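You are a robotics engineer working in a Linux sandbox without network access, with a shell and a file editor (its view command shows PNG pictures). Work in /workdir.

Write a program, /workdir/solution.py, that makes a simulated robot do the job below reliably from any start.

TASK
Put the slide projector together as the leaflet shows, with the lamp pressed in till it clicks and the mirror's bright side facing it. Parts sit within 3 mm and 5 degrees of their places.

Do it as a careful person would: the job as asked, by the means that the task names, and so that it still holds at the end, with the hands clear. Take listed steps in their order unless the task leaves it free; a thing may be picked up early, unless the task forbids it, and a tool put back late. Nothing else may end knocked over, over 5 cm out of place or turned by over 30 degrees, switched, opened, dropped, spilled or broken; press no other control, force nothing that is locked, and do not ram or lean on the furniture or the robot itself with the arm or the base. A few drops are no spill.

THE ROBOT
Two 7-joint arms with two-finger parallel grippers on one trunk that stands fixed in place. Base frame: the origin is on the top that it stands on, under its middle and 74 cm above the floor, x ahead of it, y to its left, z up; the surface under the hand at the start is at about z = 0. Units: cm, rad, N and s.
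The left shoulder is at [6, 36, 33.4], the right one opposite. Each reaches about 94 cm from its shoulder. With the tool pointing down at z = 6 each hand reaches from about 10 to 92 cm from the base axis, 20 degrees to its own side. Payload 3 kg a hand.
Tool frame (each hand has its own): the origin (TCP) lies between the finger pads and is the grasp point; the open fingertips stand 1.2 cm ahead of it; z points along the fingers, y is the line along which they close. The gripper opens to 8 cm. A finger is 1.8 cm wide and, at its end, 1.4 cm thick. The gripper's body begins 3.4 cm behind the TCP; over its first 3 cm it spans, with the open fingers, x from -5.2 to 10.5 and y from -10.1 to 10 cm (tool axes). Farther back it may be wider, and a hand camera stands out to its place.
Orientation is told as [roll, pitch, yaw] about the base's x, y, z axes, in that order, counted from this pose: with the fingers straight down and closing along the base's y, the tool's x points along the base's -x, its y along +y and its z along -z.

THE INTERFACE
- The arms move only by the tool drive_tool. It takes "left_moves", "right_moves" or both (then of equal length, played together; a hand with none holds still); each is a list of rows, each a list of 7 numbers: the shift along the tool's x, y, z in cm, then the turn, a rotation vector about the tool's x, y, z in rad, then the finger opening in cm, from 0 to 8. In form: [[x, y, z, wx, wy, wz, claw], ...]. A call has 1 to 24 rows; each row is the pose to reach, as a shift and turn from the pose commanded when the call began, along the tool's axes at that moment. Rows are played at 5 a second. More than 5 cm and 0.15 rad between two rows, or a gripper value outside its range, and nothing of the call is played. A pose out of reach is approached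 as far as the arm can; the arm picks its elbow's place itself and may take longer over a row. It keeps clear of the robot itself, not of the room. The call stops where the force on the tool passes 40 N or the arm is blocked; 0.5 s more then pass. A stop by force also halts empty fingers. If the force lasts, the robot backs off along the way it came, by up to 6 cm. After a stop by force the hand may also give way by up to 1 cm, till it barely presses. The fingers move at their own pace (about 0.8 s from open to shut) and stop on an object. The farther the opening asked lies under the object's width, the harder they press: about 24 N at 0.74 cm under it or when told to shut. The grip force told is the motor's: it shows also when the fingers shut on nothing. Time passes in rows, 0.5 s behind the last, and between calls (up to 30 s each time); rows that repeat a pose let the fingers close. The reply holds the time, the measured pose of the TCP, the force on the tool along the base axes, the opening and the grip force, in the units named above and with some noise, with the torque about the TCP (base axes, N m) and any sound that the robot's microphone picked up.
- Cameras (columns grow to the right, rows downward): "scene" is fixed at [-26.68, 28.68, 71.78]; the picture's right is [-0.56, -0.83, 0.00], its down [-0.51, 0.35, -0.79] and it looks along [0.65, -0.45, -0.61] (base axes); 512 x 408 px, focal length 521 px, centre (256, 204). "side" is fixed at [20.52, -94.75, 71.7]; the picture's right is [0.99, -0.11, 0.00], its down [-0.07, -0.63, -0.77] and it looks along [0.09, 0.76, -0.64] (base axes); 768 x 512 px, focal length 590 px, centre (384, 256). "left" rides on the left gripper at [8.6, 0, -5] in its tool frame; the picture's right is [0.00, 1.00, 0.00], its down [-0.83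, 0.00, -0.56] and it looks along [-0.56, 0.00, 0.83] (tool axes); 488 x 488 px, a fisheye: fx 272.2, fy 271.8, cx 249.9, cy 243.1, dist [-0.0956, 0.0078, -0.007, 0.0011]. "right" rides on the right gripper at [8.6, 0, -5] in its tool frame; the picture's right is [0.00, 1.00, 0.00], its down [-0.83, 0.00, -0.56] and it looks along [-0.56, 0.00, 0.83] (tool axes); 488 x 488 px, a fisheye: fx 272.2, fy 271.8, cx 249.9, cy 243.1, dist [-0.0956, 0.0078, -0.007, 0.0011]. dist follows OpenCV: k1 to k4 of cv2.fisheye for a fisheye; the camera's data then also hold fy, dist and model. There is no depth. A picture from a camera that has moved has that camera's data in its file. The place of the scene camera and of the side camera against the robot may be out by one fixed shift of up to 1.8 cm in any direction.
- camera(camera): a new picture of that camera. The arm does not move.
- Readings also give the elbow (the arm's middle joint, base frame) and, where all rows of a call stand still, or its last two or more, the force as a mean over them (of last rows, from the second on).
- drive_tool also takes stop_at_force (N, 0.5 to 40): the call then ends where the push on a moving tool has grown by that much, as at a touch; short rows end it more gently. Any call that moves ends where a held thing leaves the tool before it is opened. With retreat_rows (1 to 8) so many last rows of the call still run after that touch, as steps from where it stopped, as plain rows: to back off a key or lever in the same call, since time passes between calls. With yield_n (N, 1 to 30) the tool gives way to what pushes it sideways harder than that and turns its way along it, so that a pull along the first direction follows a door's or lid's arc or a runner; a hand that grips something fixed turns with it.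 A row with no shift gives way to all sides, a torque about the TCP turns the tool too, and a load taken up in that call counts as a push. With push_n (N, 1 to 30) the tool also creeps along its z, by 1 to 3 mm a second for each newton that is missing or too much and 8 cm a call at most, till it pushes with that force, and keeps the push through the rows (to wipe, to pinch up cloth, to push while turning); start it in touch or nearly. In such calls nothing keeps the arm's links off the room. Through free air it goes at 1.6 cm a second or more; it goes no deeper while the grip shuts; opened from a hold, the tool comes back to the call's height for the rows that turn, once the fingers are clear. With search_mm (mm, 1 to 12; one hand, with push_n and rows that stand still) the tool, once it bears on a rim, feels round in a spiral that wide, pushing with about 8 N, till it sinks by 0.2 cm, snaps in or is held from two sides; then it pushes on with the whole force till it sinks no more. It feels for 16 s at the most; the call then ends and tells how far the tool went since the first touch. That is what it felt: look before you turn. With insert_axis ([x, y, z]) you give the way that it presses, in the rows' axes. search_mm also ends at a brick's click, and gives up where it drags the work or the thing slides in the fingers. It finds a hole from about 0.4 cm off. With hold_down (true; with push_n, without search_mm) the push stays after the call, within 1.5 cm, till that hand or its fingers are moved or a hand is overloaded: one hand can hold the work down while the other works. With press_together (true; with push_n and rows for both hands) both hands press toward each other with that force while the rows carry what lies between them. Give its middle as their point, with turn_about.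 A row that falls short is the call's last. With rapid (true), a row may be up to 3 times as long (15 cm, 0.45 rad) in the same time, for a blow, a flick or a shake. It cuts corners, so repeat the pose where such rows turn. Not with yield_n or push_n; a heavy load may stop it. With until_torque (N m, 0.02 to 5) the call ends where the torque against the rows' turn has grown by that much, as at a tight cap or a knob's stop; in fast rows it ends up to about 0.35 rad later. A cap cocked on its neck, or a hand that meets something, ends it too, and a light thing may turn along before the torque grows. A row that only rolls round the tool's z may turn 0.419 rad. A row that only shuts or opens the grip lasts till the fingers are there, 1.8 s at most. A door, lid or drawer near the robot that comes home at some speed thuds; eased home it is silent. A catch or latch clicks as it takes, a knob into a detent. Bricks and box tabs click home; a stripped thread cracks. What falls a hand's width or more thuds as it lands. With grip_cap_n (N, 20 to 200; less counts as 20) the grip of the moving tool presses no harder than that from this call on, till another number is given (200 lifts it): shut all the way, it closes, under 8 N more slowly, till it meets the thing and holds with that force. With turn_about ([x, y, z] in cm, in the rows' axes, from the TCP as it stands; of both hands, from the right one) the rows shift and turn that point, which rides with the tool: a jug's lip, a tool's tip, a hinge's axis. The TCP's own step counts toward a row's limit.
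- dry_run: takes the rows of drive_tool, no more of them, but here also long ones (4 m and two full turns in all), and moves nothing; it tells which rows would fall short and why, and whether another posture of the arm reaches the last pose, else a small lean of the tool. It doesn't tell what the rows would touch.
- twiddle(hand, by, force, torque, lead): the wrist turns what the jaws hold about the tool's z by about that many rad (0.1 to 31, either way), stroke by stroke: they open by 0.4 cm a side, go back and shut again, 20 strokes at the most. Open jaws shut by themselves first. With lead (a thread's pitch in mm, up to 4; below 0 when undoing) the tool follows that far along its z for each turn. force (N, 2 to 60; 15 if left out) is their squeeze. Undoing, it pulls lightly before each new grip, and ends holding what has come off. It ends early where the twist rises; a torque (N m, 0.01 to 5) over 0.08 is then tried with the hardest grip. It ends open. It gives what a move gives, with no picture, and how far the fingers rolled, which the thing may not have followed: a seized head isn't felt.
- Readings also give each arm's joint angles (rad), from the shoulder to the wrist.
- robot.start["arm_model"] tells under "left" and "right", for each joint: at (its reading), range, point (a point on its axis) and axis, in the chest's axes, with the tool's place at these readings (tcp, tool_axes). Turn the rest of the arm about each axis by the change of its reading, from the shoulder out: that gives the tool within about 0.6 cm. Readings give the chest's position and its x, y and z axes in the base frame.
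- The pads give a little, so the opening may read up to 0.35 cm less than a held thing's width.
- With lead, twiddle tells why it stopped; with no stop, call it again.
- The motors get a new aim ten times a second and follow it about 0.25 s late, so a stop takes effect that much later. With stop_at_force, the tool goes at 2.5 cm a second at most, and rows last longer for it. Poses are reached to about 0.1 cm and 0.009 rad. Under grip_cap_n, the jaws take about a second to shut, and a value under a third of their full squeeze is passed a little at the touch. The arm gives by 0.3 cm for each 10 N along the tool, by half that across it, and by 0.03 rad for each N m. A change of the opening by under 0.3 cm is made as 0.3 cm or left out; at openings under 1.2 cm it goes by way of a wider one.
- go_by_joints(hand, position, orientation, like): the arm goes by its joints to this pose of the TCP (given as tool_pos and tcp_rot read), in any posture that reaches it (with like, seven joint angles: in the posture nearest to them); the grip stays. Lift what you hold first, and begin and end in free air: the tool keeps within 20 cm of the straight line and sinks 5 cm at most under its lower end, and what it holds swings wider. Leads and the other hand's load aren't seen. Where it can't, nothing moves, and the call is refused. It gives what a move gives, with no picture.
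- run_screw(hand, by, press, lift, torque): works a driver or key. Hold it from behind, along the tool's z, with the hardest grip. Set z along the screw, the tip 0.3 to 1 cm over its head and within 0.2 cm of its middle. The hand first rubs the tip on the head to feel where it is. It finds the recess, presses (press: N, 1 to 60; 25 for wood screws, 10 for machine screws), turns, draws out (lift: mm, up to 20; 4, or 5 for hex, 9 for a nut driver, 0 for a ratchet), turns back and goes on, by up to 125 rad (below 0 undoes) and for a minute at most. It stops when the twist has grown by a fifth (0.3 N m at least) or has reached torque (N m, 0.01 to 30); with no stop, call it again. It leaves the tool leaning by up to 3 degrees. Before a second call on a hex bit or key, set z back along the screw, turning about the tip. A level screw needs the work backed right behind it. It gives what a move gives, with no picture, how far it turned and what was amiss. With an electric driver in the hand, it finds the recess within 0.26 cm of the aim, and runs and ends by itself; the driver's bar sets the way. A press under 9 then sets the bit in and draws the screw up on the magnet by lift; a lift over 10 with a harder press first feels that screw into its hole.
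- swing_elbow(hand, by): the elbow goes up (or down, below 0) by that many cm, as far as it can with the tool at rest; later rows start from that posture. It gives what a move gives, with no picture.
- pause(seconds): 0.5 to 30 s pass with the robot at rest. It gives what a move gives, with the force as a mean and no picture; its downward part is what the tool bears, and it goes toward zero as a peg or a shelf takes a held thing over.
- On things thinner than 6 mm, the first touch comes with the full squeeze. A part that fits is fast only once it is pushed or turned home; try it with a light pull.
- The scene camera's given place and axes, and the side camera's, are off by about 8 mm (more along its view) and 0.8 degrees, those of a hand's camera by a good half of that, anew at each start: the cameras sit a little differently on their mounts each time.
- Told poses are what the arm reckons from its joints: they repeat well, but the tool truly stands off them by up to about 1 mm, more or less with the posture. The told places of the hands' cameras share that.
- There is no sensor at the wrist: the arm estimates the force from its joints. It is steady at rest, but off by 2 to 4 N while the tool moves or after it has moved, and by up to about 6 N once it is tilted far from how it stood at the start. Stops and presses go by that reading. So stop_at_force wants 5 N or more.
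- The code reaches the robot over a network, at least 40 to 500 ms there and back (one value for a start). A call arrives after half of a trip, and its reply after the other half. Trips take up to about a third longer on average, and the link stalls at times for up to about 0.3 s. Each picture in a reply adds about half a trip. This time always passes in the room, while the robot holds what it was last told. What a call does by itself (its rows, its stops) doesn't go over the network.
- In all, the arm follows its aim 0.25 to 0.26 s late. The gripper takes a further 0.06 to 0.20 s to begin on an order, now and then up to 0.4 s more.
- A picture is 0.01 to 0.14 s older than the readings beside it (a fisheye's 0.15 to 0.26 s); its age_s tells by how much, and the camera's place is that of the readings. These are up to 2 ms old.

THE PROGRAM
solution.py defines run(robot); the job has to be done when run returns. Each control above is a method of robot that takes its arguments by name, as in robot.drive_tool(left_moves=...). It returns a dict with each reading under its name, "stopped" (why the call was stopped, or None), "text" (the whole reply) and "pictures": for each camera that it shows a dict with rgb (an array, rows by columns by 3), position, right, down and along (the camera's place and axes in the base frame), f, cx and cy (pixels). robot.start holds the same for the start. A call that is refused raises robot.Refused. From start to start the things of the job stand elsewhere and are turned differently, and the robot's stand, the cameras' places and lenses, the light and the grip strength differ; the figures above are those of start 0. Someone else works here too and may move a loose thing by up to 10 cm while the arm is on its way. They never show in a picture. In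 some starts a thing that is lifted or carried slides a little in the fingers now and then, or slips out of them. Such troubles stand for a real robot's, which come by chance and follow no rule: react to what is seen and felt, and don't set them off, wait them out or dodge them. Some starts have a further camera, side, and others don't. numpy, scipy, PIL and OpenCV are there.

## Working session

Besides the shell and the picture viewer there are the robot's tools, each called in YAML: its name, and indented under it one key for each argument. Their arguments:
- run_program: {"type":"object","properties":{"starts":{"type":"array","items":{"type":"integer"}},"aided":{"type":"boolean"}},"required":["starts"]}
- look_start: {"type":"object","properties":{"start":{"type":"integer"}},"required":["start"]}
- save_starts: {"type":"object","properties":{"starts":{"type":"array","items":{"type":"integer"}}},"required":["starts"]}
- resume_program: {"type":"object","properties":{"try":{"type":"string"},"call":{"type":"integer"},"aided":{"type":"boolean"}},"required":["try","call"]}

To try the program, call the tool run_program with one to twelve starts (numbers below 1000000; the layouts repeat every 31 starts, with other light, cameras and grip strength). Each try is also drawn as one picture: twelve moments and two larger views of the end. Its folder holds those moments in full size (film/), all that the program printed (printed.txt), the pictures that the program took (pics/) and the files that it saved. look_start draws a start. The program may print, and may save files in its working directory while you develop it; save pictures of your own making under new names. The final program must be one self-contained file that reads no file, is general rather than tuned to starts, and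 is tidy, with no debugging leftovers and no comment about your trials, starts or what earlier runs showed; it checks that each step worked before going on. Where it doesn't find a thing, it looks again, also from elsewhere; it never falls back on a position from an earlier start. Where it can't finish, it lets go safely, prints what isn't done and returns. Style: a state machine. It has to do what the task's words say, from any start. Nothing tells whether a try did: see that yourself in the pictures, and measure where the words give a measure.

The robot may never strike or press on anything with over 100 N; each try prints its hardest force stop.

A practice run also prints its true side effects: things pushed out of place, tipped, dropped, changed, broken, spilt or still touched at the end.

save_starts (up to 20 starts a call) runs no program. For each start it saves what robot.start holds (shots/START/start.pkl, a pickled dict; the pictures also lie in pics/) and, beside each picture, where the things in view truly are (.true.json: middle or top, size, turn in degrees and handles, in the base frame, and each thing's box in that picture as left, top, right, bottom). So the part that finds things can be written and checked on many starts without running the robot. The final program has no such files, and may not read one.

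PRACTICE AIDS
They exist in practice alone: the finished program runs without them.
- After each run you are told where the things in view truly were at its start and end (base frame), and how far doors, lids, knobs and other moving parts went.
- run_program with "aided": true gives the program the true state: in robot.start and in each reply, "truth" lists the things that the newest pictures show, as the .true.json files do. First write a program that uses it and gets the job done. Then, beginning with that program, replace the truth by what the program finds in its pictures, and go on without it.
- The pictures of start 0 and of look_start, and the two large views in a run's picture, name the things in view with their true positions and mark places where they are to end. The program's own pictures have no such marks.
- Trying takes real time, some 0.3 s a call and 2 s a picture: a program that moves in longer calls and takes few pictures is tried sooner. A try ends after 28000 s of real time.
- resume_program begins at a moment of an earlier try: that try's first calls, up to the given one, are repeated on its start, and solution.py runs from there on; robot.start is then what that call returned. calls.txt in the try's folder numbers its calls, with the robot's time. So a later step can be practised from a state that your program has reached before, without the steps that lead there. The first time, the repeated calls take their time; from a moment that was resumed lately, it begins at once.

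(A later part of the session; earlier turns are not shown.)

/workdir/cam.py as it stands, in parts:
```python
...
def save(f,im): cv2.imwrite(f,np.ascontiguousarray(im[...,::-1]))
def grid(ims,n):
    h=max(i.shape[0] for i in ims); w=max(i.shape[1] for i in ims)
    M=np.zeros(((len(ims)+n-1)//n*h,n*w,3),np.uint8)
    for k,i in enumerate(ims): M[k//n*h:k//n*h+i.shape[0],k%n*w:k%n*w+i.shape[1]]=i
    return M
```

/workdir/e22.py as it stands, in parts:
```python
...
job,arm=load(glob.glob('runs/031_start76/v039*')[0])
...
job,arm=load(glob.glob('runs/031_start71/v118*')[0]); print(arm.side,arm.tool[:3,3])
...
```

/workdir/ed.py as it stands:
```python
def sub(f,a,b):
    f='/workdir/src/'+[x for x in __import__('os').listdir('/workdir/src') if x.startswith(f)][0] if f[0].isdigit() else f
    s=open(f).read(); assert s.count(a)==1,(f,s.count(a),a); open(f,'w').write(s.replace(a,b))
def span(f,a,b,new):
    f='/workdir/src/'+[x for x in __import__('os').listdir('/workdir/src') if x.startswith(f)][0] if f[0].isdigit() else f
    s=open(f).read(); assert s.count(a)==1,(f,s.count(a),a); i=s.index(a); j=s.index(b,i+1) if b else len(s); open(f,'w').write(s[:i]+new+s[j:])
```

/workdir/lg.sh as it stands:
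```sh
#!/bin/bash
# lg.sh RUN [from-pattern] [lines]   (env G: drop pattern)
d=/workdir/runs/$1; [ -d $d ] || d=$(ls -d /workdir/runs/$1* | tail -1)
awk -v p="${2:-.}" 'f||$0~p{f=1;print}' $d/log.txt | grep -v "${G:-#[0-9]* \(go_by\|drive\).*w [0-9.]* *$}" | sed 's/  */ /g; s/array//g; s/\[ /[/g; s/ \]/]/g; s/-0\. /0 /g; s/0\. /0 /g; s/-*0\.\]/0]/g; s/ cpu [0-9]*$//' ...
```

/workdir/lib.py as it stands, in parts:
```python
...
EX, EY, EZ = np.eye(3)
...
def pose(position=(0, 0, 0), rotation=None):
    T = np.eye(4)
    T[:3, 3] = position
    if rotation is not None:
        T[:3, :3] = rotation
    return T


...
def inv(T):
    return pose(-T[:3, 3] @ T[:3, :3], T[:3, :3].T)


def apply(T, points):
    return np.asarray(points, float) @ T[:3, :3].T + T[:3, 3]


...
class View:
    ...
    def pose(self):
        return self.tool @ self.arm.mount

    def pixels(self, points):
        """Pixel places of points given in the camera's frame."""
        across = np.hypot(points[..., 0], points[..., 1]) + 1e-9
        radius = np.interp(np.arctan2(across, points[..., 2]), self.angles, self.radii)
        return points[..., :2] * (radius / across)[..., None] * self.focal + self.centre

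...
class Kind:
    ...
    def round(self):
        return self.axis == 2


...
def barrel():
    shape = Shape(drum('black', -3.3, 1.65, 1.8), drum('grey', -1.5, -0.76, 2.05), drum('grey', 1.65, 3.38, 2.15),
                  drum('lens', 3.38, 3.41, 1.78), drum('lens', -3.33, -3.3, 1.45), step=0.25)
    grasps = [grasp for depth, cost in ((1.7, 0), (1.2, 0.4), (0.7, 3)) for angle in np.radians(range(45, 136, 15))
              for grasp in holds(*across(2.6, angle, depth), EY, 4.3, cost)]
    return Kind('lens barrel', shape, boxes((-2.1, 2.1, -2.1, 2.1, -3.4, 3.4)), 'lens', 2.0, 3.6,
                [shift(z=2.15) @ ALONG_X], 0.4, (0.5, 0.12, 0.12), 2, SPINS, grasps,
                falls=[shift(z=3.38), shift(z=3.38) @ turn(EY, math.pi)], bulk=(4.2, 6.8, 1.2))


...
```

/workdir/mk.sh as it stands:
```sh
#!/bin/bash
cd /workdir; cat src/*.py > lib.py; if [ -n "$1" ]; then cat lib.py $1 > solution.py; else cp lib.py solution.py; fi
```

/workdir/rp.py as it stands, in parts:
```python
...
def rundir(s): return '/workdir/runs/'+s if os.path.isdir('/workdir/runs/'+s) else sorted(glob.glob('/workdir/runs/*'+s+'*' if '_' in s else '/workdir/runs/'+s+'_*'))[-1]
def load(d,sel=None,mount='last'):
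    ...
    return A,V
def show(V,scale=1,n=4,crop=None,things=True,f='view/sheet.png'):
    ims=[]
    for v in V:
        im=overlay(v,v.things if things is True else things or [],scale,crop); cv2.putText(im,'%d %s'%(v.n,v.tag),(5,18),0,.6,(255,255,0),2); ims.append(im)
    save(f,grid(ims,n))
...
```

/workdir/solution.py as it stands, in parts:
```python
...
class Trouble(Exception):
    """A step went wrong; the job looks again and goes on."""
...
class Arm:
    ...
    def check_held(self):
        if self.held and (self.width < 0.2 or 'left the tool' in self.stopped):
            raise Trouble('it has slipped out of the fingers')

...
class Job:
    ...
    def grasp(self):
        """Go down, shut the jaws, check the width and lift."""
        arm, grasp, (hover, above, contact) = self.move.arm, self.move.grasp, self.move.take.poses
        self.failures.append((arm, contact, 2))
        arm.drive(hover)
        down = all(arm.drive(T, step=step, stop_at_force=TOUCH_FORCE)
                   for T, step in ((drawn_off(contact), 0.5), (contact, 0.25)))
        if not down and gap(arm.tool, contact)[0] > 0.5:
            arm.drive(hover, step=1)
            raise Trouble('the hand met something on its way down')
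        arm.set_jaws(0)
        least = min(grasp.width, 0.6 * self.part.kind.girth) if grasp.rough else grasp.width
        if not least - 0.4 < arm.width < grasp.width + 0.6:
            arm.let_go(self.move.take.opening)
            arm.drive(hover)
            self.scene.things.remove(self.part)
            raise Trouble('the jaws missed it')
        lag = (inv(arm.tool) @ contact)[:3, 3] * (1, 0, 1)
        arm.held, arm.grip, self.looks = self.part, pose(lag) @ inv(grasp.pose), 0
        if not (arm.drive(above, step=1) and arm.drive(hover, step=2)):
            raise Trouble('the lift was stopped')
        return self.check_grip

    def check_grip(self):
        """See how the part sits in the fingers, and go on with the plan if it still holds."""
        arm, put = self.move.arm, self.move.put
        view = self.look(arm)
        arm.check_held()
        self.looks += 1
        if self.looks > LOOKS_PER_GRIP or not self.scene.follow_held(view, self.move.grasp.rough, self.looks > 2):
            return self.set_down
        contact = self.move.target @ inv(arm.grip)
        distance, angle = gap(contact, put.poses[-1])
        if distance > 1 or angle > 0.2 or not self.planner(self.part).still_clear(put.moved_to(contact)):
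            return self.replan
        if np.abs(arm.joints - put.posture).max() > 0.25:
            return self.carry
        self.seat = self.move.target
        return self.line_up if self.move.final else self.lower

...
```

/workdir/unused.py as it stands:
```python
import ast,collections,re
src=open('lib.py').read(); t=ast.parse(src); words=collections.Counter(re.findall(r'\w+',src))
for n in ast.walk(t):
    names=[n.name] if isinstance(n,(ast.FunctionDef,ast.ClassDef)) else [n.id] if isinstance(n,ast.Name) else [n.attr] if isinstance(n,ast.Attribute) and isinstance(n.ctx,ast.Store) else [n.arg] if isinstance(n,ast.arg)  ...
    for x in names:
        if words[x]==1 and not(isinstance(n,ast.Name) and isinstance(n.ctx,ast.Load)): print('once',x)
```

```bash
cd /workdir; ./lg.sh 037_start124 "^ *#452" 40 | grep -v "^check_grip\|^recover\|^line_up\|^carry" | sed 's/ lens barrel//' | cut -c1-150; cat > e41.py <<'EOF'
from rp import *
np.set_printoptions(precision=2,suppress=True,linewidth=200)
d=rundir(sys.argv[1]); fs=sorted(glob.glob(d+'/v*.pkl')); R=[pickle.load(open(f,'rb')) for f in fs]
for n,r in enumerate(R):
    if r['step']==7:
        t=[t for t in r['truth'] or [] if t['name']=='lens barrel']; P=[p for k,p,_ in r['things'] if k=='lens barrel']
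        if t and P: print(n,fs[n].split('_')[-1][:-4],r['side'][0],'true',t[0]['centre'],t[0].get('size'),'model',P[0][:3,3],P[0][:3,2])
print(t)
EOF
OMP_NUM_THREADS=1 python e41.py 037_start124
```

```text
 #452 drive l t822 [28.73 -34.31 6.27] F [2. -4. -3.] w 4.32 TOUCH 
 above 1.00 [0.09 -0.09]
feel
 view 68
 held True 0.33 0.34 [0 0 0 0 0 0]
TROUBLE it does not go in
 view 69
 held True 0.33 0.33 [0 0 0 0 0 0]
 bedfit [-0.01 0]
lower
 #462 drive l t840 [28.62 -34.44 5.27] F [2. 2. 1.] w 4.32 TOUCH 
 above 0.02 [-0.02 0.02]
feel
 view 70
 held True 0.31 0.34 [0 0 0 0 0 0]
 above 0.02 [-0.02 0.02]
release
inspect
 view 71
 sits True 0.46 0.46 [-0.01 0 -0.01 0 0 0] 
advance
choose
review
 view 72
 sits hood True 0.61 0.61 [-0.02 -0.05 0.01 0.01 0 0] 
 sits slide carrier True 0.64 0.65 [-0.02 -0.06 0 0 0 0] 
 sits True 0.45 0.46 [0 -0.04 0 0 0 0] 
finish
45 approach r true [34.6, -40.3, 3.0] [6.8, 4.3, 4.3] model [ 34.57 -40.34   2.85] [ 1.   -0.    0.02]
46 checkgrip r true [34.6, -40.3, 15.3] [6.8, 4.3, 4.3] model [ 34.56 -40.23  15.35] [1.   0.   0.05]
47 checkgrip r true [28.7, -31.9, 15.1] [6.8, 4.3, 4.3] model [ 28.74 -31.75  15.15] [ 0.   -1.   -0.02]
48 feel r true [28.7, -32.3, 6.4] [6.8, 4.3, 4.3] model [ 28.63 -31.95   5.95] [ 0. -1. -0.]
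49 checkgrip r true [28.7, -32.2, 16.2] [6.8, 4.3, 4.3] model [ 28.82 -32.01  16.18] [-0.05 -0.98 -0.2 ]
50 checkgrip r true [52.1, 11.8, 15.2] [6.8, 4.3, 4.3] model [51.98 11.92 15.2 ] [ 1. -0. -0.]
51 approach l true [52.0, 11.9, 2.2] [6.8, 4.3, 4.3] model [52.   11.96  2.15] [1. 0. 0.]
52 checkgrip l true [52.0, 11.9, 15.1] [6.8, 4.3, 4.3] model [51.92 11.97 15.24] [1.   0.   0.04]
53 checkgrip l true [28.6, -32.0, 15.0] [6.8, 4.3, 4.3] model [ 28.67 -31.9   15.1 ] [ 0.   -1.   -0.01]
54 feel l true [28.7, -32.2, 6.6] [6.8, 4.3, 4.3] model [ 28.69 -32.05   6.4 ] [ 0. -1.  0.]
55 checkgrip l true [28.6, -32.2, 15.3] [6.8, 4.3, 4.3] model [ 28.65 -32.05  15.13] [ 0. -1.  0.]
56 feel l true [28.7, -32.0, 5.5] [6.8, 4.3, 4.3] model [ 28.71 -31.8    5.22] [-0. -1. -0.]
57 inspect l true [28.7, -32.0, 5.5] [6.8, 4.3, 4.3] model [ 28.67 -31.87   5.39] [ 0. -1.  0.]
58 inspect r true [28.7, -32.0, 5.5] [6.8, 4.3, 4.3] model [ 28.74 -31.88   5.51] [ 0.01 -0.99 -0.13]
59 inspect r true [28.7, -32.0, 5.5] [6.8, 4.3, 4.3] model [ 28.71 -31.9    5.48] [ 0.   -0.99 -0.13]
60 approach l true [28.7, -32.0, 5.5] [6.8, 4.3, 4.3] model [ 28.73 -31.88   5.57] [-0.01 -0.99 -0.13]
61 checkgrip l true [28.7, -31.9, 15.4] [6.8, 4.3, 4.3] model [ 28.68 -31.76  15.3 ] [ 0.   -0.99 -0.13]
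62 feel l true [28.8, -32.2, 6.5] [6.8, 4.3, 4.3] model [ 28.74 -32.13   6.08] [-0. -1.  0.]
63 checkgrip l true [28.7, -32.2, 15.6] [6.8, 4.3, 4.3] model [ 28.71 -32.1   15.67] [ 0.   -0.98 -0.17]
64 checkgrip l true [51.9, 11.9, 15.1] [6.8, 4.3, 4.3] model [51.97 11.96 15.1 ] [-1. -0.  0.]
65 approach l true [52.0, 11.9, 2.2] [6.8, 4.3, 4.3] model [52.   11.96  2.15] [-1.  0.  0.]
66 checkgrip l true [51.9, 12.0, 15.2] [6.8, 4.3, 4.3] model [52.05 11.97 15.18] [-1.   -0.01 -0.  ]
67 checkgrip l true [28.7, -31.9, 15.2] [6.8, 4.3, 4.3] model [ 28.75 -31.83  15.26] [ 0.   -1.    0.01]
68 feel l true [28.7, -31.8, 6.3] [6.8, 4.3, 4.3] model [ 28.76 -31.73   6.39] [-0.01 -1.    0.  ]
69 checkgrip l true [28.7, -31.7, 15.1] [6.8, 4.3, 4.3] model [ 28.75 -31.65  15.11] [ 0. -1. -0.]
70 feel l true [28.6, -31.9, 5.4] [6.8, 4.3, 4.3] model [ 28.64 -31.86   5.41] [ 0. -1. -0.]
71 inspect l true [28.6, -31.9, 5.4] [6.8, 4.3, 4.3] model [ 28.67 -31.87   5.39] [ 0. -1.  0.]
72 review r true [28.6, -31.9, 5.4] [6.8, 4.3, 4.3] model [ 28.67 -31.87   5.39] [ 0. -1.  0.]
[{'name': 'lens barrel', 'centre': [28.6, -31.9, 5.4], 'size': [6.8, 4.3, 4.3], 'yaw': -90.0, 'tilt': 0, 'foot_top_z': [3.2, 7.5]}]
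```

```bash
cd /workdir; G="go_by" ./lg.sh 037_start124 "^choose lamp" 42 | sed 's/ lamp$//' | cut -c1-170; python - <<'EOF'
import pickle,glob
for n in range(10,16):
    f=glob.glob(f'/workdir/runs/037_start124/v{n:03d}*')[0]; d=pickle.load(open(f,'rb'))
    print(n,f.split('_')[-1],[(t['centre'],t.get('yaw'),t.get('tilt')) for t in d['truth'] if t['name']=='projector lamp'],[(p[:3,3].round(1),p[:3,2].round(2)) for k,p,_ in d['things'] if k=='lamp'])
EOF
```

```text
choose
 move lamp left relay w 4.0 rough [-0.6 -0.03 -0.32] [0.89 0.27 0.37] take [43.51 9.1 1.84] [-0.43 0.13 -0.89] 5.8 put [52.32 11.99 1.9] [-0.37 -0.27 -0.89] 5.0
approach
 #39 drive l t82 [43.51 9.09 14.93] F [3. 0 -2.] w 5.89 
 #40 drive l t83 [43.51 9.09 14.93] F [3. 0 -2.] w 5.89 
 view 10
 bright 0.00
 follow mirror True 0.54 0.53 [34.52 12.5 3.8] tilt 0.00 moved 0.17 0.01
 follow heat filter True 0.62 0.61 [25.57 11.65 3.81] tilt 0.00 moved 0.15 0.01
 follow condenser True 0.37 0.36 [26.32 3.71 3.8] tilt 0.00 moved 0.24 0.02
 follow condenser False 0.27 0.26 [35.24 4.56 3.68] tilt 0.03 moved 0.00 0.00
 follow lamp True 0.62 0.61 [43.33 9.4 1.3] tilt 0.00 moved 0.09 0.01
 search condenser 0.24 (([26.04, 4.22, 7.24]), ([-0.27, 0.96, -0.05])) 3s
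grasp
 #43 drive l t88 [43.59 9.14 14.94] F [2. -1. -2.] w 5.89 
 #44 drive l t93 [43.54 9.24 3.86] F [3. 0 0] w 5.89 
 #45 drive l t95 [43.54 9.15 1.88] F [4. 0 0] w 5.89 
 #46 drive l t98 [43.57 9.16 1.88] F [4. 0 0] w 2.5 
 #47 drive l t99 [43.54 9.18 3.86] F [3. 0 -2.] w 2.5 
 #48 drive l t101 [43.56 9.12 14.98] F [3. 0 -3.] w 2.5 
check_grip
 #49 drive l t102 [43.55 9.11 14.94] F [3. 0 -2.] w 2.5 
 view 11
 held True 0.20 0.58 [0.45 0.06 -0.24 0.2 0.18 -0.52]
replan
set_down
 #52 drive l t117 [52.01 11.96 9.09] F [4. 0 0] w 2.5 
 #53 drive l t120 [52.03 11.96 1.83] F [4. 0 2.] w 2.5 TOUCH 
 #54 drive l t122 [52.02 11.96 1.83] F [4. 0 2.] w 4.48 
 #55 drive l t123 [51.96 12.06 3.86] F [3. 0 -2.] w 4.48 
 #56 drive l t126 [51.98 12.05 14.6] F [3. 0 -1.] w 4.48 
TROUBLE it hung badly and was laid down
recover
choose
seek
 #60 drive l t130 [57.74 15.36 19.71] F [1. 1. 2.] w 4.48 
 view 12
 search lamp 0.61 (([50.88, 11.84, 1.25]), ([-0.94, 0.35, 0.01])) 1s
 #69 drive r t145 [50.59 10.66 19.53] F [1. -1. 0] w 8.0 
 view 13
 follow lamp True 0.69 0.69 [50.86 11.82 1.3] tilt 0.00 moved 0.05 0.01
choose
10 approach.pkl [([43.3, 9.4, 1.3], -129.0, 90)] [(array([43.3,  9.3,  1.2]), array([-0.6,  0.8, -0. ]))]
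11 checkgrip.pkl [([42.9, 9.3, 14.7], -46.0, 79)] [(array([43.3,  9.4, 14.4]), array([-0.61,  0.79,  0.  ]))]
12 seek.pkl [([50.8, 11.9, 1.3], -111.0, 90)] []
13 seek.pkl [([50.8, 11.9, 1.3], -111.0, 90)] [(array([50.9, 11.8,  1.3]), array([-0.94,  0.35,  0.01]))]
14 approach.pkl [([50.8, 11.9, 1.3], -111.0, 90)] [(array([50.9, 11.8,  1.3]), array([-0.94,  0.35,  0.  ]))]
15 checkgrip.pkl [([50.8, 11.8, 14.3], -110.0, 90)] [(array([50.9, 11.8, 14.3]), array([-0.94,  0.35,  0.  ]))]
```

run_program:
  starts: [134,135,136,137,138,139,140,141,142,143,144,145]

```text
start 134: the program ran to its end; ended at 538 s after 308 calls; force stops 0; side effects: none; picture: runs/038_start134/film.png
truly, at the start (base frame, cm): lamp mirror middle [42.7, 6.5, 4.3], turned -90.0 degrees; condenser lens middle [42.7, -1.5, 4.3], turned -90.0 degrees; heat filter middle [33.7, 6.5, 4.3], turned -90.0 degrees; condenser lens middle [33.7, -1.5, 4.3], turned -90.0 degrees; slide carrier middle [24.7, -1.5, 4.3], turned -90.0 degrees; lens barrel middle [45.2, -35.9, 2.1], turned 96.0 degrees; lamp hood middle [36.7, -63.2, 5.8], turned 50.0 degrees; projector lamp middle [17.5, -13.3, 1.3], turned 59.0 degrees; projector leaflet middle [60.2, -25.0, 13.3], turned -90.0 degrees; projector bed middle [33.7, -25.0, 2.9], turned -90.0 degrees; projector hood board middle [33.1, -56.8, 1.7], turned -85.0 degrees; projector glass board middle [33.7, 2.5, 1.1], turned -90.0 degrees
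truly, at the end (base frame, cm): lamp mirror middle [33.6, -12.8, 5.9], turned -90.0 degrees; condenser lens middle [33.6, -20.2, 5.9], turned -90.0 degrees; heat filter middle [33.6, -23.7, 5.9], turned -90.0 degrees; condenser lens middle [33.6, -27.2, 5.9], turned -90.0 degrees; slide carrier middle [33.7, -31.2, 5.9], turned -90.0 degrees; lens barrel middle [33.7, -36.9, 5.4], turned -90.0 degrees; lamp hood middle [33.7, -20.1, 7.5], turned -90.0 degrees; projector lamp middle [33.7, -16.4, 5.8], turned -42.0 degrees
truly, parts that move: record player platter turns from 0 (shut) to 360 (open) degrees: -0 at the start, -0 to -0 on the way, -0 at the end
lamp: fitted
mirror: fitted
condenser: fitted
condenser: fitted
heat filter: fitted
hood: fitted
slide carrier: fitted
lens barrel: fitted
The projector is assembled.

start 135: the program ran to its end; ended at 572 s after 293 calls; force stops 0; side effects: none; picture: runs/038_start135/film.png
truly, at the start (base frame, cm): lamp mirror middle [42.7, 6.5, 4.3], turned -90.0 degrees; condenser lens middle [42.7, -1.5, 4.3], turned -90.0 degrees; heat filter middle [33.7, 6.5, 4.3], turned -90.0 degrees; condenser lens middle [33.7, -1.5, 4.3], turned -90.0 degrees; slide carrier middle [24.7, -1.5, 4.3], turned -90.0 degrees; lens barrel middle [17.6, -61.4, 2.9], turned -6.0 degrees; lamp hood middle [42.2, -63.7, 5.8], turned -102.0 degrees; projector lamp middle [36.1, 17.2, 1.3], turned 64.0 degrees; projector leaflet middle [60.7, -23.4, 13.3], turned -88.0 degrees; projector glass board middle [33.7, 2.5, 1.1], turned -90.0 degrees; projector hood board middle [31.0, -57.1, 1.7], turned -87.0 degrees; projector bed middle [33.7, -25.0, 2.9], turned -90.0 degrees
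truly, at the end (base frame, cm): lamp mirror middle [33.7, -12.8, 5.9], turned -90.0 degrees; condenser lens middle [33.7, -20.2, 5.9], turned -90.0 degrees; heat filter middle [33.7, -23.7, 5.9], turned -90.0 degrees; condenser lens middle [33.7, -27.2, 5.9], turned -90.0 degrees; slide carrier middle [33.7, -31.2, 5.9], turned -90.0 degrees; lens barrel middle [33.7, -36.9, 5.4], turned -91.0 degrees; lamp hood middle [33.7, -20.1, 7.5], turned -90.0 degrees; projector lamp middle [33.7, -16.4, 5.8], turned 68.0 degrees
lamp: fitted
mirror: it lies otherwise than planned for
mirror: fitted
condenser: fitted
condenser: fitted
heat filter: fitted
hood: fitted
slide carrier: fitted
lens barrel: fitted
The projector is assembled.

start 136: the program ran to its end; ended at 591 s after 339 calls; force stops 0; side effects: none; picture: runs/038_start136/film.png
truly, at the start (base frame, cm): lamp mirror middle [42.7, 16.5, 4.3], turned -90.0 degrees; condenser lens middle [42.7, 8.5, 4.3], turned -90.0 degrees; heat filter middle [33.7, 16.5, 4.3], turned -90.0 degrees; condenser lens middle [33.7, 8.5, 4.3], turned -90.0 degrees; slide carrier middle [24.7, 8.5, 4.3], turned -90.0 degrees; lens barrel middle [23.2, -38.9, 2.9], turned 170.0 degrees; lamp hood middle [45.5, -47.8, 5.8], turned 177.0 degrees; projector lamp middle [43.4, 22.5, 1.7], turned 53.0 degrees; projector leaflet middle [60.8, -15.0, 13.3], turned -90.0 degrees; projector bed middle [33.7, -15.0, 2.9], turned -90.0 degrees; projector hood board middle [32.4, -46.6, 1.7], turned -80.0 degrees; projector glass board middle [33.7, 12.5, 1.1], turned -90.0 degrees
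truly, at the end (base frame, cm): lamp mirror middle [33.7, -2.8, 5.9], turned -90.0 degrees; condenser lens middle [33.7, -10.2, 5.9], turned -90.0 degrees; heat filter middle [33.7, -13.7, 5.9], turned -90.0 degrees; condenser lens middle [33.7, -17.2, 5.9], turned -90.0 degrees; slide carrier middle [33.7, -21.2, 5.9], turned -90.0 degrees; lens barrel middle [33.8, -26.9, 5.4], turned -90.0 degrees; lamp hood middle [33.6, -10.1, 7.5], turned -90.0 degrees; projector lamp middle [33.7, -6.4, 5.8], turned -63.0 degrees
lamp: fitted
mirror: the lift was stopped
mirror: fitted
condenser: fitted
condenser: fitted
heat filter: fitted
hood: fitted
slide carrier: fitted
lens barrel: fitted
The projector is assembled.

start 137: the program ran to its end; ended at 579 s after 321 calls; force stops 0; side effects: none; picture: runs/038_start137/film.png
truly, at the start (base frame, cm): lamp mirror middle [41.9, 12.5, 4.3], turned -88.0 degrees; condenser lens middle [42.2, 4.5, 4.3], turned -88.0 degrees; heat filter middle [32.9, 12.2, 4.3], turned -88.0 degrees; condenser lens middle [33.2, 4.2, 4.3], turned -88.0 degrees; slide carrier middle [24.2, 4.0, 4.3], turned -88.0 degrees; lens barrel middle [27.1, -46.7, 2.9], turned -31.0 degrees; lamp hood middle [44.6, -50.2, 5.8], turned 171.0 degrees; projector lamp middle [44.7, 8.6, 2.1], turned -26.0 degrees; projector leaflet middle [60.1, -20.5, 13.3], turned -89.0 degrees; projector bed middle [33.7, -20.0, 2.9], turned -90.0 degrees; projector hood board middle [31.6, -52.4, 1.7], turned -90.0 degrees; projector glass board middle [33.0, 8.2, 1.1], turned -88.0 degrees
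truly, at the end (base frame, cm): lamp mirror middle [33.7, -7.8, 5.9], turned -90.0 degrees; condenser lens middle [33.7, -15.2, 5.9], turned -90.0 degrees; heat filter middle [33.7, -18.7, 5.9], turned -90.0 degrees; condenser lens middle [33.7, -22.2, 5.9], turned -90.0 degrees; slide carrier middle [33.7, -26.2, 5.9], turned -90.0 degrees; lens barrel middle [33.7, -31.9, 5.4], turned -90.0 degrees; lamp hood middle [33.7, -15.1, 7.5], turned -90.0 degrees; projector lamp middle [33.7, -11.4, 5.8], turned -14.0 degrees
truly, parts that move: record player platter turns from 0 (shut) to 360 (open) degrees: -0 at the start, -0 to -0 on the way, -0 at the end
lamp: fitted
mirror: fitted
condenser: fitted
condenser: fitted
heat filter: fitted
hood: fitted
slide carrier: fitted
lens barrel: fitted
The projector is assembled.

start 138: the program ran to its end; ended at 732 s after 385 calls; force stops 0; side effects: none; picture: runs/038_start138/film.png
truly, at the start (base frame, cm): lamp mirror middle [40.7, 11.2, 4.3], turned -96.0 degrees; condenser lens middle [39.9, 3.3, 4.3], turned -96.0 degrees; heat filter middle [31.7, 12.1, 4.3], turned -96.0 degrees; condenser lens middle [30.9, 4.2, 4.3], turned -96.0 degrees; slide carrier middle [22.0, 5.1, 4.3], turned -96.0 degrees; lens barrel middle [19.1, -28.3, 2.1], turned 96.0 degrees; lamp hood middle [27.1, -47.5, 5.9], turned 71.0 degrees; projector lamp middle [46.3, -12.9, 1.3], turned -160.0 degrees; projector leaflet middle [60.8, -21.8, 13.3], turned -88.0 degrees; projector glass board middle [31.3, 8.2, 1.1], turned -96.0 degrees; projector hood board middle [33.3, -49.7, 1.7], turned -92.0 degrees; projector bed middle [33.7, -20.0, 2.9], turned -90.0 degrees
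truly, at the end (base frame, cm): lamp mirror middle [33.7, -7.8, 5.9], turned -90.0 degrees; condenser lens middle [33.7, -15.2, 5.9], turned -90.0 degrees; heat filter middle [33.7, -18.7, 5.9], turned -90.0 degrees; condenser lens middle [33.7, -22.2, 5.9], turned -90.0 degrees; slide carrier middle [33.7, -26.2, 5.9], turned -90.0 degrees; lens barrel middle [33.7, -31.9, 5.4], turned -90.0 degrees; lamp hood middle [33.7, -15.1, 7.5], turned -90.0 degrees; projector lamp middle [33.7, -11.4, 5.8], turned 79.0 degrees
truly, parts that move: record player platter turns from 0 (shut) to 360 (open) degrees: -0 at the start, -0 to -0 on the way, -0 at the end
lamp: the lift was stopped
lamp: fitted
mirror: fitted
condenser: fitted
condenser: fitted
heat filter: fitted
hood: fitted
slide carrier: fitted
lens barrel: fitted
The projector is assembled.

start 139: the program ran to its end; ended at 968 s after 433 calls; force stops 0; side effects: none; picture: runs/038_start139/film.png
truly, at the start (base frame, cm): lamp mirror middle [32.7, 6.5, 4.3], turned -90.0 degrees; condenser lens middle [32.7, -1.5, 4.3], turned -90.0 degrees; heat filter middle [23.7, 6.5, 4.3], turned -90.0 degrees; condenser lens middle [23.7, -1.5, 4.3], turned -90.0 degrees; slide carrier middle [14.7, -1.5, 4.3], turned -90.0 degrees; lens barrel middle [34.9, -28.7, 2.1], turned -166.0 degrees; lamp hood middle [30.5, -60.8, 5.8], turned -69.0 degrees; projector lamp middle [33.2, -9.5, 1.3], turned -67.0 degrees; projector leaflet middle [51.2, -23.7, 13.3], turned -89.0 degrees; projector hood board middle [23.4, -54.7, 1.7], turned -87.0 degrees; projector bed middle [23.7, -25.0, 2.9], turned -90.0 degrees
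truly, at the end (base frame, cm): lamp mirror middle [23.7, -12.8, 5.9], turned -90.0 degrees; condenser lens middle [23.7, -20.2, 5.9], turned -90.0 degrees; heat filter middle [23.7, -23.7, 5.9], turned -90.0 degrees; condenser lens middle [23.7, -27.2, 5.9], turned 90.0 degrees; slide carrier middle [23.7, -31.2, 5.9], turned 90.0 degrees; lens barrel middle [23.6, -36.9, 5.4], turned -90.0 degrees; lamp hood middle [23.7, -20.2, 7.5], turned -90.0 degrees; projector lamp middle [23.7, -16.4, 5.8], turned 45.0 degrees
truly, parts that move: record player platter turns from 0 (shut) to 360 (open) degrees: -0 at the start, -0 to -0 on the way, -0 at the end
lamp: the jaws missed it
lamp: fitted
mirror: fitted
condenser: fitted
condenser: fitted
heat filter: fitted
hood: fitted
slide carrier: fitted
lens barrel: fitted
The projector is assembled.

start 140: the program ran to its end; ended at 585 s after 328 calls; force stops 0; side effects: none; picture: runs/038_start140/film.png
truly, at the start (base frame, cm): lamp mirror middle [42.7, 16.5, 4.3], turned -90.0 degrees; condenser lens middle [42.7, 8.5, 4.3], turned -90.0 degrees; heat filter middle [33.7, 16.5, 4.3], turned -90.0 degrees; condenser lens middle [33.7, 8.5, 4.3], turned -90.0 degrees; slide carrier middle [24.7, 8.5, 4.3], turned -90.0 degrees; lens barrel middle [21.4, -21.9, 2.1], turned -84.0 degrees; lamp hood middle [45.4, -51.2, 5.8], turned -50.0 degrees; projector lamp middle [19.3, 1.2, 1.3], turned -66.0 degrees; projector leaflet middle [60.2, -15.0, 13.3], turned -90.0 degrees; projector bed middle [33.7, -15.0, 2.9], turned -90.0 degrees; projector hood board middle [33.4, -45.5, 1.7], turned -87.0 degrees; projector glass board middle [33.7, 12.5, 1.1], turned -90.0 degrees;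 record player platter middle [98.5, 36.0, 12.7], turned to -0.0 degrees (shut 0.0, open 360.0)
truly, at the end (base frame, cm): lamp mirror middle [33.7, -2.8, 5.9], turned -90.0 degrees; condenser lens middle [33.7, -10.2, 5.9], turned -90.0 degrees; heat filter middle [33.7, -13.7, 5.9], turned -90.0 degrees; condenser lens middle [33.7, -17.2, 5.9], turned -90.0 degrees; slide carrier middle [33.7, -21.2, 5.9], turned -90.0 degrees; lens barrel middle [33.8, -26.9, 5.4], turned -90.0 degrees; lamp hood middle [33.7, -10.1, 7.5], turned -90.0 degrees; projector lamp middle [33.7, -6.4, 5.8], turned -37.0 degrees
truly, parts that move: record player platter turns from 0 (shut) to 360 (open) degrees: -0 at the start, -0 to -0 on the way, -0 at the end
lamp: it lies otherwise than planned for
lamp: fitted
mirror: fitted
condenser: fitted
condenser: fitted
heat filter: fitted
hood: fitted
slide carrier: fitted
lens barrel: fitted
The projector is assembled.

start 141: the program ran to its end; ended at 548 s after 294 calls; force stops 0; side effects: none; picture: runs/038_start141/film.png
truly, at the start (base frame, cm): lamp mirror middle [42.7, 16.5, 4.3], turned -90.0 degrees; condenser lens middle [42.7, 8.5, 4.3], turned -90.0 degrees; heat filter middle [33.7, 16.5, 4.3], turned -90.0 degrees; condenser lens middle [33.7, 8.5, 4.3], turned -90.0 degrees; slide carrier middle [24.7, 8.5, 4.3], turned -90.0 degrees; lens barrel middle [45.1, -28.9, 2.1], turned -162.0 degrees; lamp hood middle [18.0, -19.1, 5.1], turned 96.0 degrees; projector lamp middle [38.1, 25.3, 1.3], turned 5.0 degrees; projector leaflet middle [61.1, -17.9, 13.3], turned -92.0 degrees; projector glass board middle [33.7, 12.5, 1.1], turned -90.0 degrees
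truly, at the end (base frame, cm): lamp mirror middle [33.7, -2.8, 5.9], turned -90.0 degrees; condenser lens middle [33.7, -10.2, 5.9], turned -90.0 degrees; heat filter middle [33.7, -13.7, 5.9], turned -90.0 degrees; condenser lens middle [33.7, -17.2, 5.9], turned -90.0 degrees; slide carrier middle [33.7, -21.2, 5.9], turned -90.0 degrees; lens barrel middle [33.7, -26.9, 5.4], turned -90.0 degrees; lamp hood middle [33.8, -10.0, 7.5], turned -90.0 degrees; projector lamp middle [33.7, -6.4, 5.8], turned -41.0 degrees
truly, parts that move: record player platter turns from 0 (shut) to 360 (open) degrees: -0 at the start, -0 to -0 on the way, -0 at the end
lamp: fitted
mirror: fitted
condenser: fitted
condenser: fitted
heat filter: fitted
hood: fitted
slide carrier: fitted
lens barrel: fitted
The projector is assembled.

start 142: the program ran to its end; ended at 1022 s after 506 calls; force stops 0; side effects: none; picture: runs/038_start142/film.png
truly, at the start (base frame, cm): lamp mirror middle [42.0, 17.1, 4.3], turned -90.0 degrees; condenser lens middle [42.0, 9.1, 4.3], turned -90.0 degrees; heat filter middle [33.0, 17.1, 4.3], turned -90.0 degrees; condenser lens middle [33.0, 9.1, 4.3], turned -90.0 degrees; slide carrier middle [24.0, 9.2, 4.3], turned -90.0 degrees; lens barrel middle [19.5, -28.7, 2.1], turned -167.0 degrees; lamp hood middle [35.2, -49.4, 5.8], turned 105.0 degrees; projector lamp middle [30.3, 5.7, 2.1], turned 175.0 degrees; projector leaflet middle [60.2, -15.3, 13.3], turned -88.0 degrees; projector hood board middle [32.1, -44.5, 1.7], turned -87.0 degrees; projector bed middle [33.7, -15.0, 2.9], turned -90.0 degrees; projector glass board middle [33.0, 13.1, 1.1], turned -90.0 degrees
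truly, at the end (base frame, cm): lamp mirror middle [33.6, -2.8, 5.9], turned -90.0 degrees; condenser lens middle [33.7, -10.2, 5.9], turned -90.0 degrees; heat filter middle [33.7, -13.7, 5.9], turned 90.0 degrees; condenser lens middle [33.6, -17.2, 5.9], turned -90.0 degrees; slide carrier middle [33.7, -21.2, 5.9], turned -90.0 degrees; lens barrel middle [33.7, -26.9, 5.4], turned -90.0 degrees; lamp hood middle [33.7, -10.0, 7.5], turned -90.0 degrees; projector lamp middle [33.6, -6.4, 5.8], turned 178.0 degrees
truly, parts that move: record player platter turns from 0 (shut) to 360 (open) degrees: -0 at the start, -0 to -0 on the way, -0 at the end
lamp: the jaws missed it
lamp: the lift was stopped
lamp: fitted
mirror: the lift was stopped
mirror: it does not go in
mirror: it does not go in
mirror: fitted
condenser: fitted
condenser: fitted
heat filter: it has slipped out of the fingers
heat filter: no grasp reaches it
heat filter: it is no longer where it was
heat filter: no grasp reaches it
heat filter: it is no longer where it was
heat filter: no grasp reaches it
heat filter: fitted
hood: fitted
slide carrier: fitted
lens barrel: fitted
The projector is assembled.

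start 143: the program ran to its end; ended at 693 s after 372 calls; force stops 0; side effects: none; picture: runs/038_start143/film.png
truly, at the start (base frame, cm): lamp mirror middle [41.6, 15.3, 4.3], turned -96.0 degrees; condenser lens middle [40.8, 7.3, 4.3], turned -96.0 degrees; heat filter middle [32.7, 16.2, 4.3], turned -96.0 degrees; condenser lens middle [31.9, 8.3, 4.3], turned -96.0 degrees; slide carrier middle [22.9, 9.2, 4.3], turned -96.0 degrees; lens barrel middle [27.1, -54.0, 2.9], turned -52.0 degrees; lamp hood middle [36.9, -47.9, 5.9], turned -96.0 degrees; projector lamp middle [46.6, -7.2, 1.3], turned 5.0 degrees; projector leaflet middle [59.9, -12.5, 13.3], turned -91.0 degrees; projector glass board middle [32.3, 12.2, 1.1], turned -96.0 degrees; projector bed middle [33.7, -15.0, 2.9], turned -90.0 degrees; projector hood board middle [30.9, -47.3, 1.7], turned -96.0 degrees
truly, at the end (base frame, cm): lamp mirror middle [33.6, -2.8, 5.9], turned -90.0 degrees; condenser lens middle [33.7, -10.2, 5.9], turned -90.0 degrees; heat filter middle [33.7, -13.7, 5.9], turned -90.0 degrees; condenser lens middle [33.7, -17.2, 5.9], turned -90.0 degrees; slide carrier middle [33.7, -21.2, 5.9], turned -90.0 degrees; lens barrel middle [33.8, -26.9, 5.4], turned -90.0 degrees; lamp hood middle [33.7, -10.1, 7.5], turned -90.0 degrees; projector lamp middle [33.7, -6.4, 5.8], turned -42.0 degrees
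truly, parts that move: record player platter turns from 0 (shut) to 360 (open) degrees: -0 at the start, -0 to -0 on the way, -0 at the end
lamp: fitted
mirror: it lies otherwise than planned for
mirror: it hung badly and was laid down
mirror: fitted
condenser: fitted
condenser: fitted
heat filter: fitted
hood: fitted
slide carrier: fitted
lens barrel: fitted
The projector is assembled.

start 144: the program ran to its end; ended at 597 s after 340 calls; force stops 0; side effects: none; picture: runs/038_start144/film.png
truly, at the start (base frame, cm): lamp mirror middle [41.5, 5.8, 4.3], turned -96.0 degrees; condenser lens middle [40.7, -2.2, 4.3], turned -96.0 degrees; heat filter middle [32.6, 6.7, 4.3], turned -96.0 degrees; condenser lens middle [31.8, -1.3, 4.3], turned -96.0 degrees; slide carrier middle [22.8, -0.4, 4.3], turned -96.0 degrees; lens barrel middle [18.7, -18.0, 2.1], turned 28.0 degrees; lamp hood middle [32.3, -64.2, 5.7], turned 4.0 degrees; projector lamp middle [15.6, 17.4, 1.3], turned -70.0 degrees; projector hood board middle [33.5, -53.0, 1.7], turned -87.0 degrees; projector leaflet middle [61.3, -26.6, 13.3], turned -89.0 degrees; projector bed middle [33.7, -25.0, 2.9], turned -90.0 degrees; record player platter middle [98.5, 26.0, 12.7], turned to -0.0 degrees (shut 0.0, open 360.0); projector glass board middle [32.2, 2.7, 1.1], turned -96.0 degrees
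truly, at the end (base frame, cm): lamp mirror middle [33.7, -12.8, 5.9], turned -90.0 degrees; condenser lens middle [33.7, -20.2, 5.9], turned -90.0 degrees; heat filter middle [33.7, -23.7, 5.9], turned -90.0 degrees; condenser lens middle [33.7, -27.2, 5.9], turned -90.0 degrees; slide carrier middle [33.7, -31.2, 5.9], turned -90.0 degrees; lens barrel middle [33.7, -36.9, 5.4], turned -90.0 degrees; lamp hood middle [33.7, -20.0, 7.5], turned -90.0 degrees; projector lamp middle [33.7, -16.4, 5.8], turned 149.0 degrees
truly, parts that move: record player platter turns from 0 (shut) to 360 (open) degrees: -0 at the start, -0 to -0 on the way, -0 at the end
lamp: fitted
mirror: fitted
condenser: fitted
condenser: fitted
heat filter: fitted
hood: fitted
slide carrier: fitted
lens barrel: it does not go in
lens barrel: it has shifted in the fingers
lens barrel: fitted
The projector is assembled.

start 145: the program ran to its end; ended at 499 s after 303 calls; force stops 0; side effects: none; picture: runs/038_start145/film.png
truly, at the start (base frame, cm): lamp mirror middle [42.7, 16.5, 4.3], turned -90.0 degrees; condenser lens middle [42.7, 8.5, 4.3], turned -90.0 degrees; heat filter middle [33.7, 16.5, 4.3], turned -90.0 degrees; condenser lens middle [33.7, 8.5, 4.3], turned -90.0 degrees; slide carrier middle [24.7, 8.5, 4.3], turned -90.0 degrees; lens barrel middle [44.6, -44.0, 2.9], turned 60.0 degrees; lamp hood middle [41.6, -56.1, 5.8], turned -175.0 degrees; projector lamp middle [20.8, -14.6, 1.3], turned -160.0 degrees; projector leaflet middle [60.2, -15.6, 13.3], turned -90.0 degrees; projector bed middle [33.7, -15.0, 2.9], turned -90.0 degrees; projector hood board middle [31.7, -46.8, 1.7], turned -100.0 degrees; record player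 platter middle [98.5, 36.0, 12.7], turned to -0.0 degrees (shut 0.0, open 360.0)
truly, at the end (base frame, cm): lamp mirror middle [33.7, -2.8, 5.9], turned -90.0 degrees; condenser lens middle [33.7, -10.2, 5.9], turned -90.0 degrees; heat filter middle [33.7, -13.7, 5.9], turned -90.0 degrees; condenser lens middle [33.7, -17.2, 5.9], turned -90.0 degrees; slide carrier middle [33.7, -21.2, 5.9], turned -90.0 degrees; lens barrel middle [33.8, -26.9, 5.4], turned -90.0 degrees; lamp hood middle [33.7, -10.1, 7.5], turned -90.0 degrees; projector lamp middle [33.7, -6.4, 5.8], turned -63.0 degrees
truly, parts that move: record player platter turns from 0 (shut) to 360 (open) degrees: -0 at the start, -0 to -0 on the way, -0 at the end
lamp: fitted
mirror: fitted
condenser: fitted
condenser: fitted
heat filter: fitted
hood: fitted
slide carrier: fitted
lens barrel: fitted
The projector is assembled.
```

View /workdir/runs/038_start142/film.png

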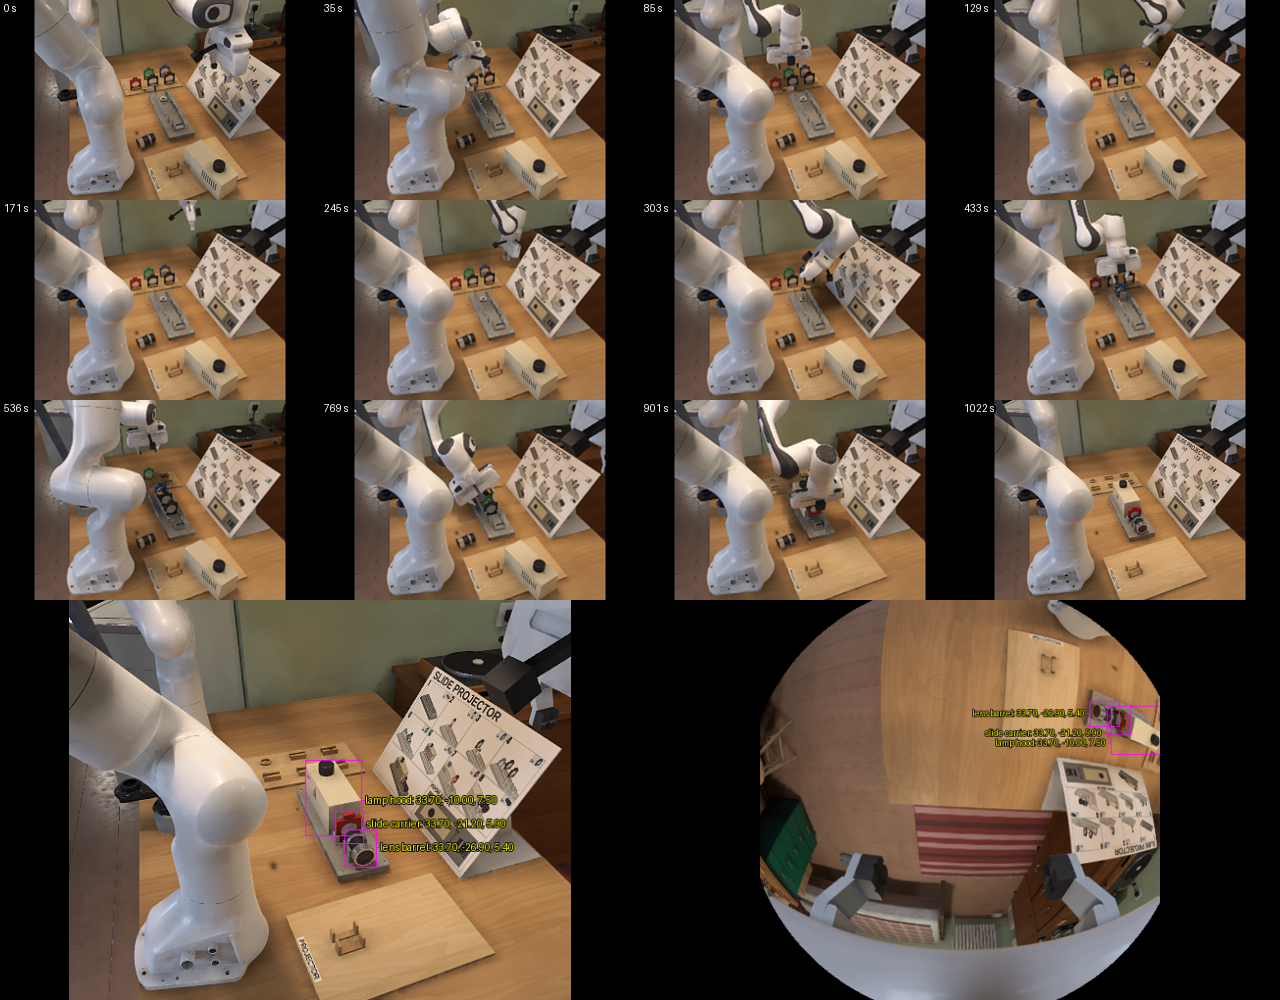

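```bash
cd /workdir; cat > e42.py <<'EOF'
# both faces of each plate, rectified, and the leaflet
from rp import *
best={}; leaf=[]
def rect(v,T,u,w,n):
    g=np.stack(np.meshgrid(np.linspace(*u,n[0]),np.linspace(*w,n[1])),-1); P=np.concatenate([0*g[...,:1],g],-1)
    px=v.pixels(apply(inv(v.pose)@T,P)).astype(np.float32); return cv2.remap(v.rgb,px,None,cv2.INTER_CUBIC).clip(0,255).astype(np.uint8)
for d in sorted(glob.glob('runs/035*'))+sorted(glob.glob('runs/034*')):
    fs=sorted(glob.glob(d+'/v*.pkl')); R=[pickle.load(open(f,'rb')) for f in fs]
    for n,r in enumerate(R):
        C=r['tool']@r['mount']
        for k,P,ft in r['things']:
            if k in('mirror','condenser','heat filter','slide carrier') and not ft and r['held']!=k and abs(P[2,3]-3.8)<.2 and abs(P[1,0])>.9:
                e=C[:3,3]-P[:3,3]; dist=np.linalg.norm(e); l=apply(inv(C),P[:3,3]); 
                if l[2]/dist<.85 or l[1]/dist>0.15: continue
                s=abs(e[1])/dist**2; key=k,int(np.sign(e[1]))
                if s>best.get(key,(0,))[0]: best[key]=s,d,n,P
ims=[]
for sgn in (1,-1):
  for k in ('mirror','condenser','heat filter','slide carrier'):
    s,d,n,P=best[k,sgn]; A,V=load(d,[n]); v=V[0]; c=v.pixels(apply(inv(v.pose),P[:3,3])); rad=5.2*272/np.linalg.norm(v.pose[:3,3]-P[:3,3])
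    up=v.pixels(apply(inv(v.pose),P[:3,3]+EZ))-c; M=cv2.getRotationMatrix2D(tuple(c),math.degrees(math.atan2(up[0],-up[1])),150/rad); M[:,2]+=150-c
    im=cv2.warpAffine(v.rgb,M,(300,300),flags=cv2.INTER_CUBIC).clip(0,255).astype(np.uint8); cv2.putText(im,'%s from %+d y'%(k,sgn),(4,16),0,.55,(255,255,0),1); ims.append(im)
save('view/sheet.png',grid(ims,4))
EOF
OMP_NUM_THREADS=1 python e42.py; ls runs/003_start0 runs/003_start0/pics | head -60 | tr '\n' ' '; ls *.png pics 2>/dev/null | head -20 | tr '\n' ' '
```

```text
runs/003_start0: bar0.pkl bed0.pkl bed1.pkl bed2.pkl bed3.pkl bed4.pkl bed5.pkl bed6.pkl bed7.pkl bed8.pkl calls.txt film film.png gb0.pkl gb1.pkl gb2.pkl gb3.pkl hood0.pkl lamp0.pkl leaf0.pkl leaf1.pkl leaf2.pkl leaf3.pkl leaf4.pkl leaf5.pkl pics printed.txt solution.py  runs/003_start0/pics: 000_left.json 000_left.png 000_right.json 000_right.png 000_scene.json 000_scene.png 000_side.json 000_side.png 003_right.json 003_right.png 006_right.json 006_right.png 008_right.json 008_right.png 010_right.json 010_right.png 012_right.json 012_right.png 015_right.json 015_right.png 018_right.json 018_right.png 020_right.json 020_right.png 022_right.json 022_right.png 025_right.json 025_right.png 027_right.json pics: 
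```

View /workdir/view/sheet.png

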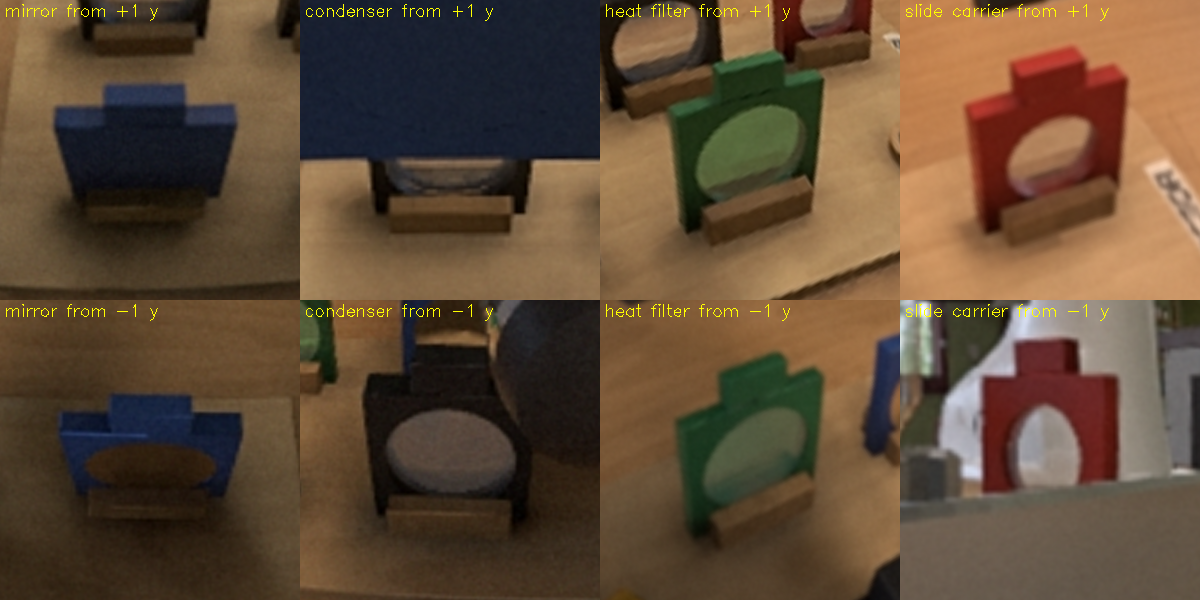

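```bash
cd /workdir; python - <<'EOF'
import sys; sys.path.insert(0,'/workdir')
from ed import *
sub('40','''            raise Trouble('the lift was stopped')
''','''            arm.check_held()
            raise Trouble('the lift was stopped')
''')
EOF
./mk.sh; awk 'length>120' solution.py; python unused.py; python -c "import solution"; cp solution.py final_v2.py; md5sum solution.py
```

```text
26dacdacbab1f4a6e9fbf104de4baf50  solution.py
```

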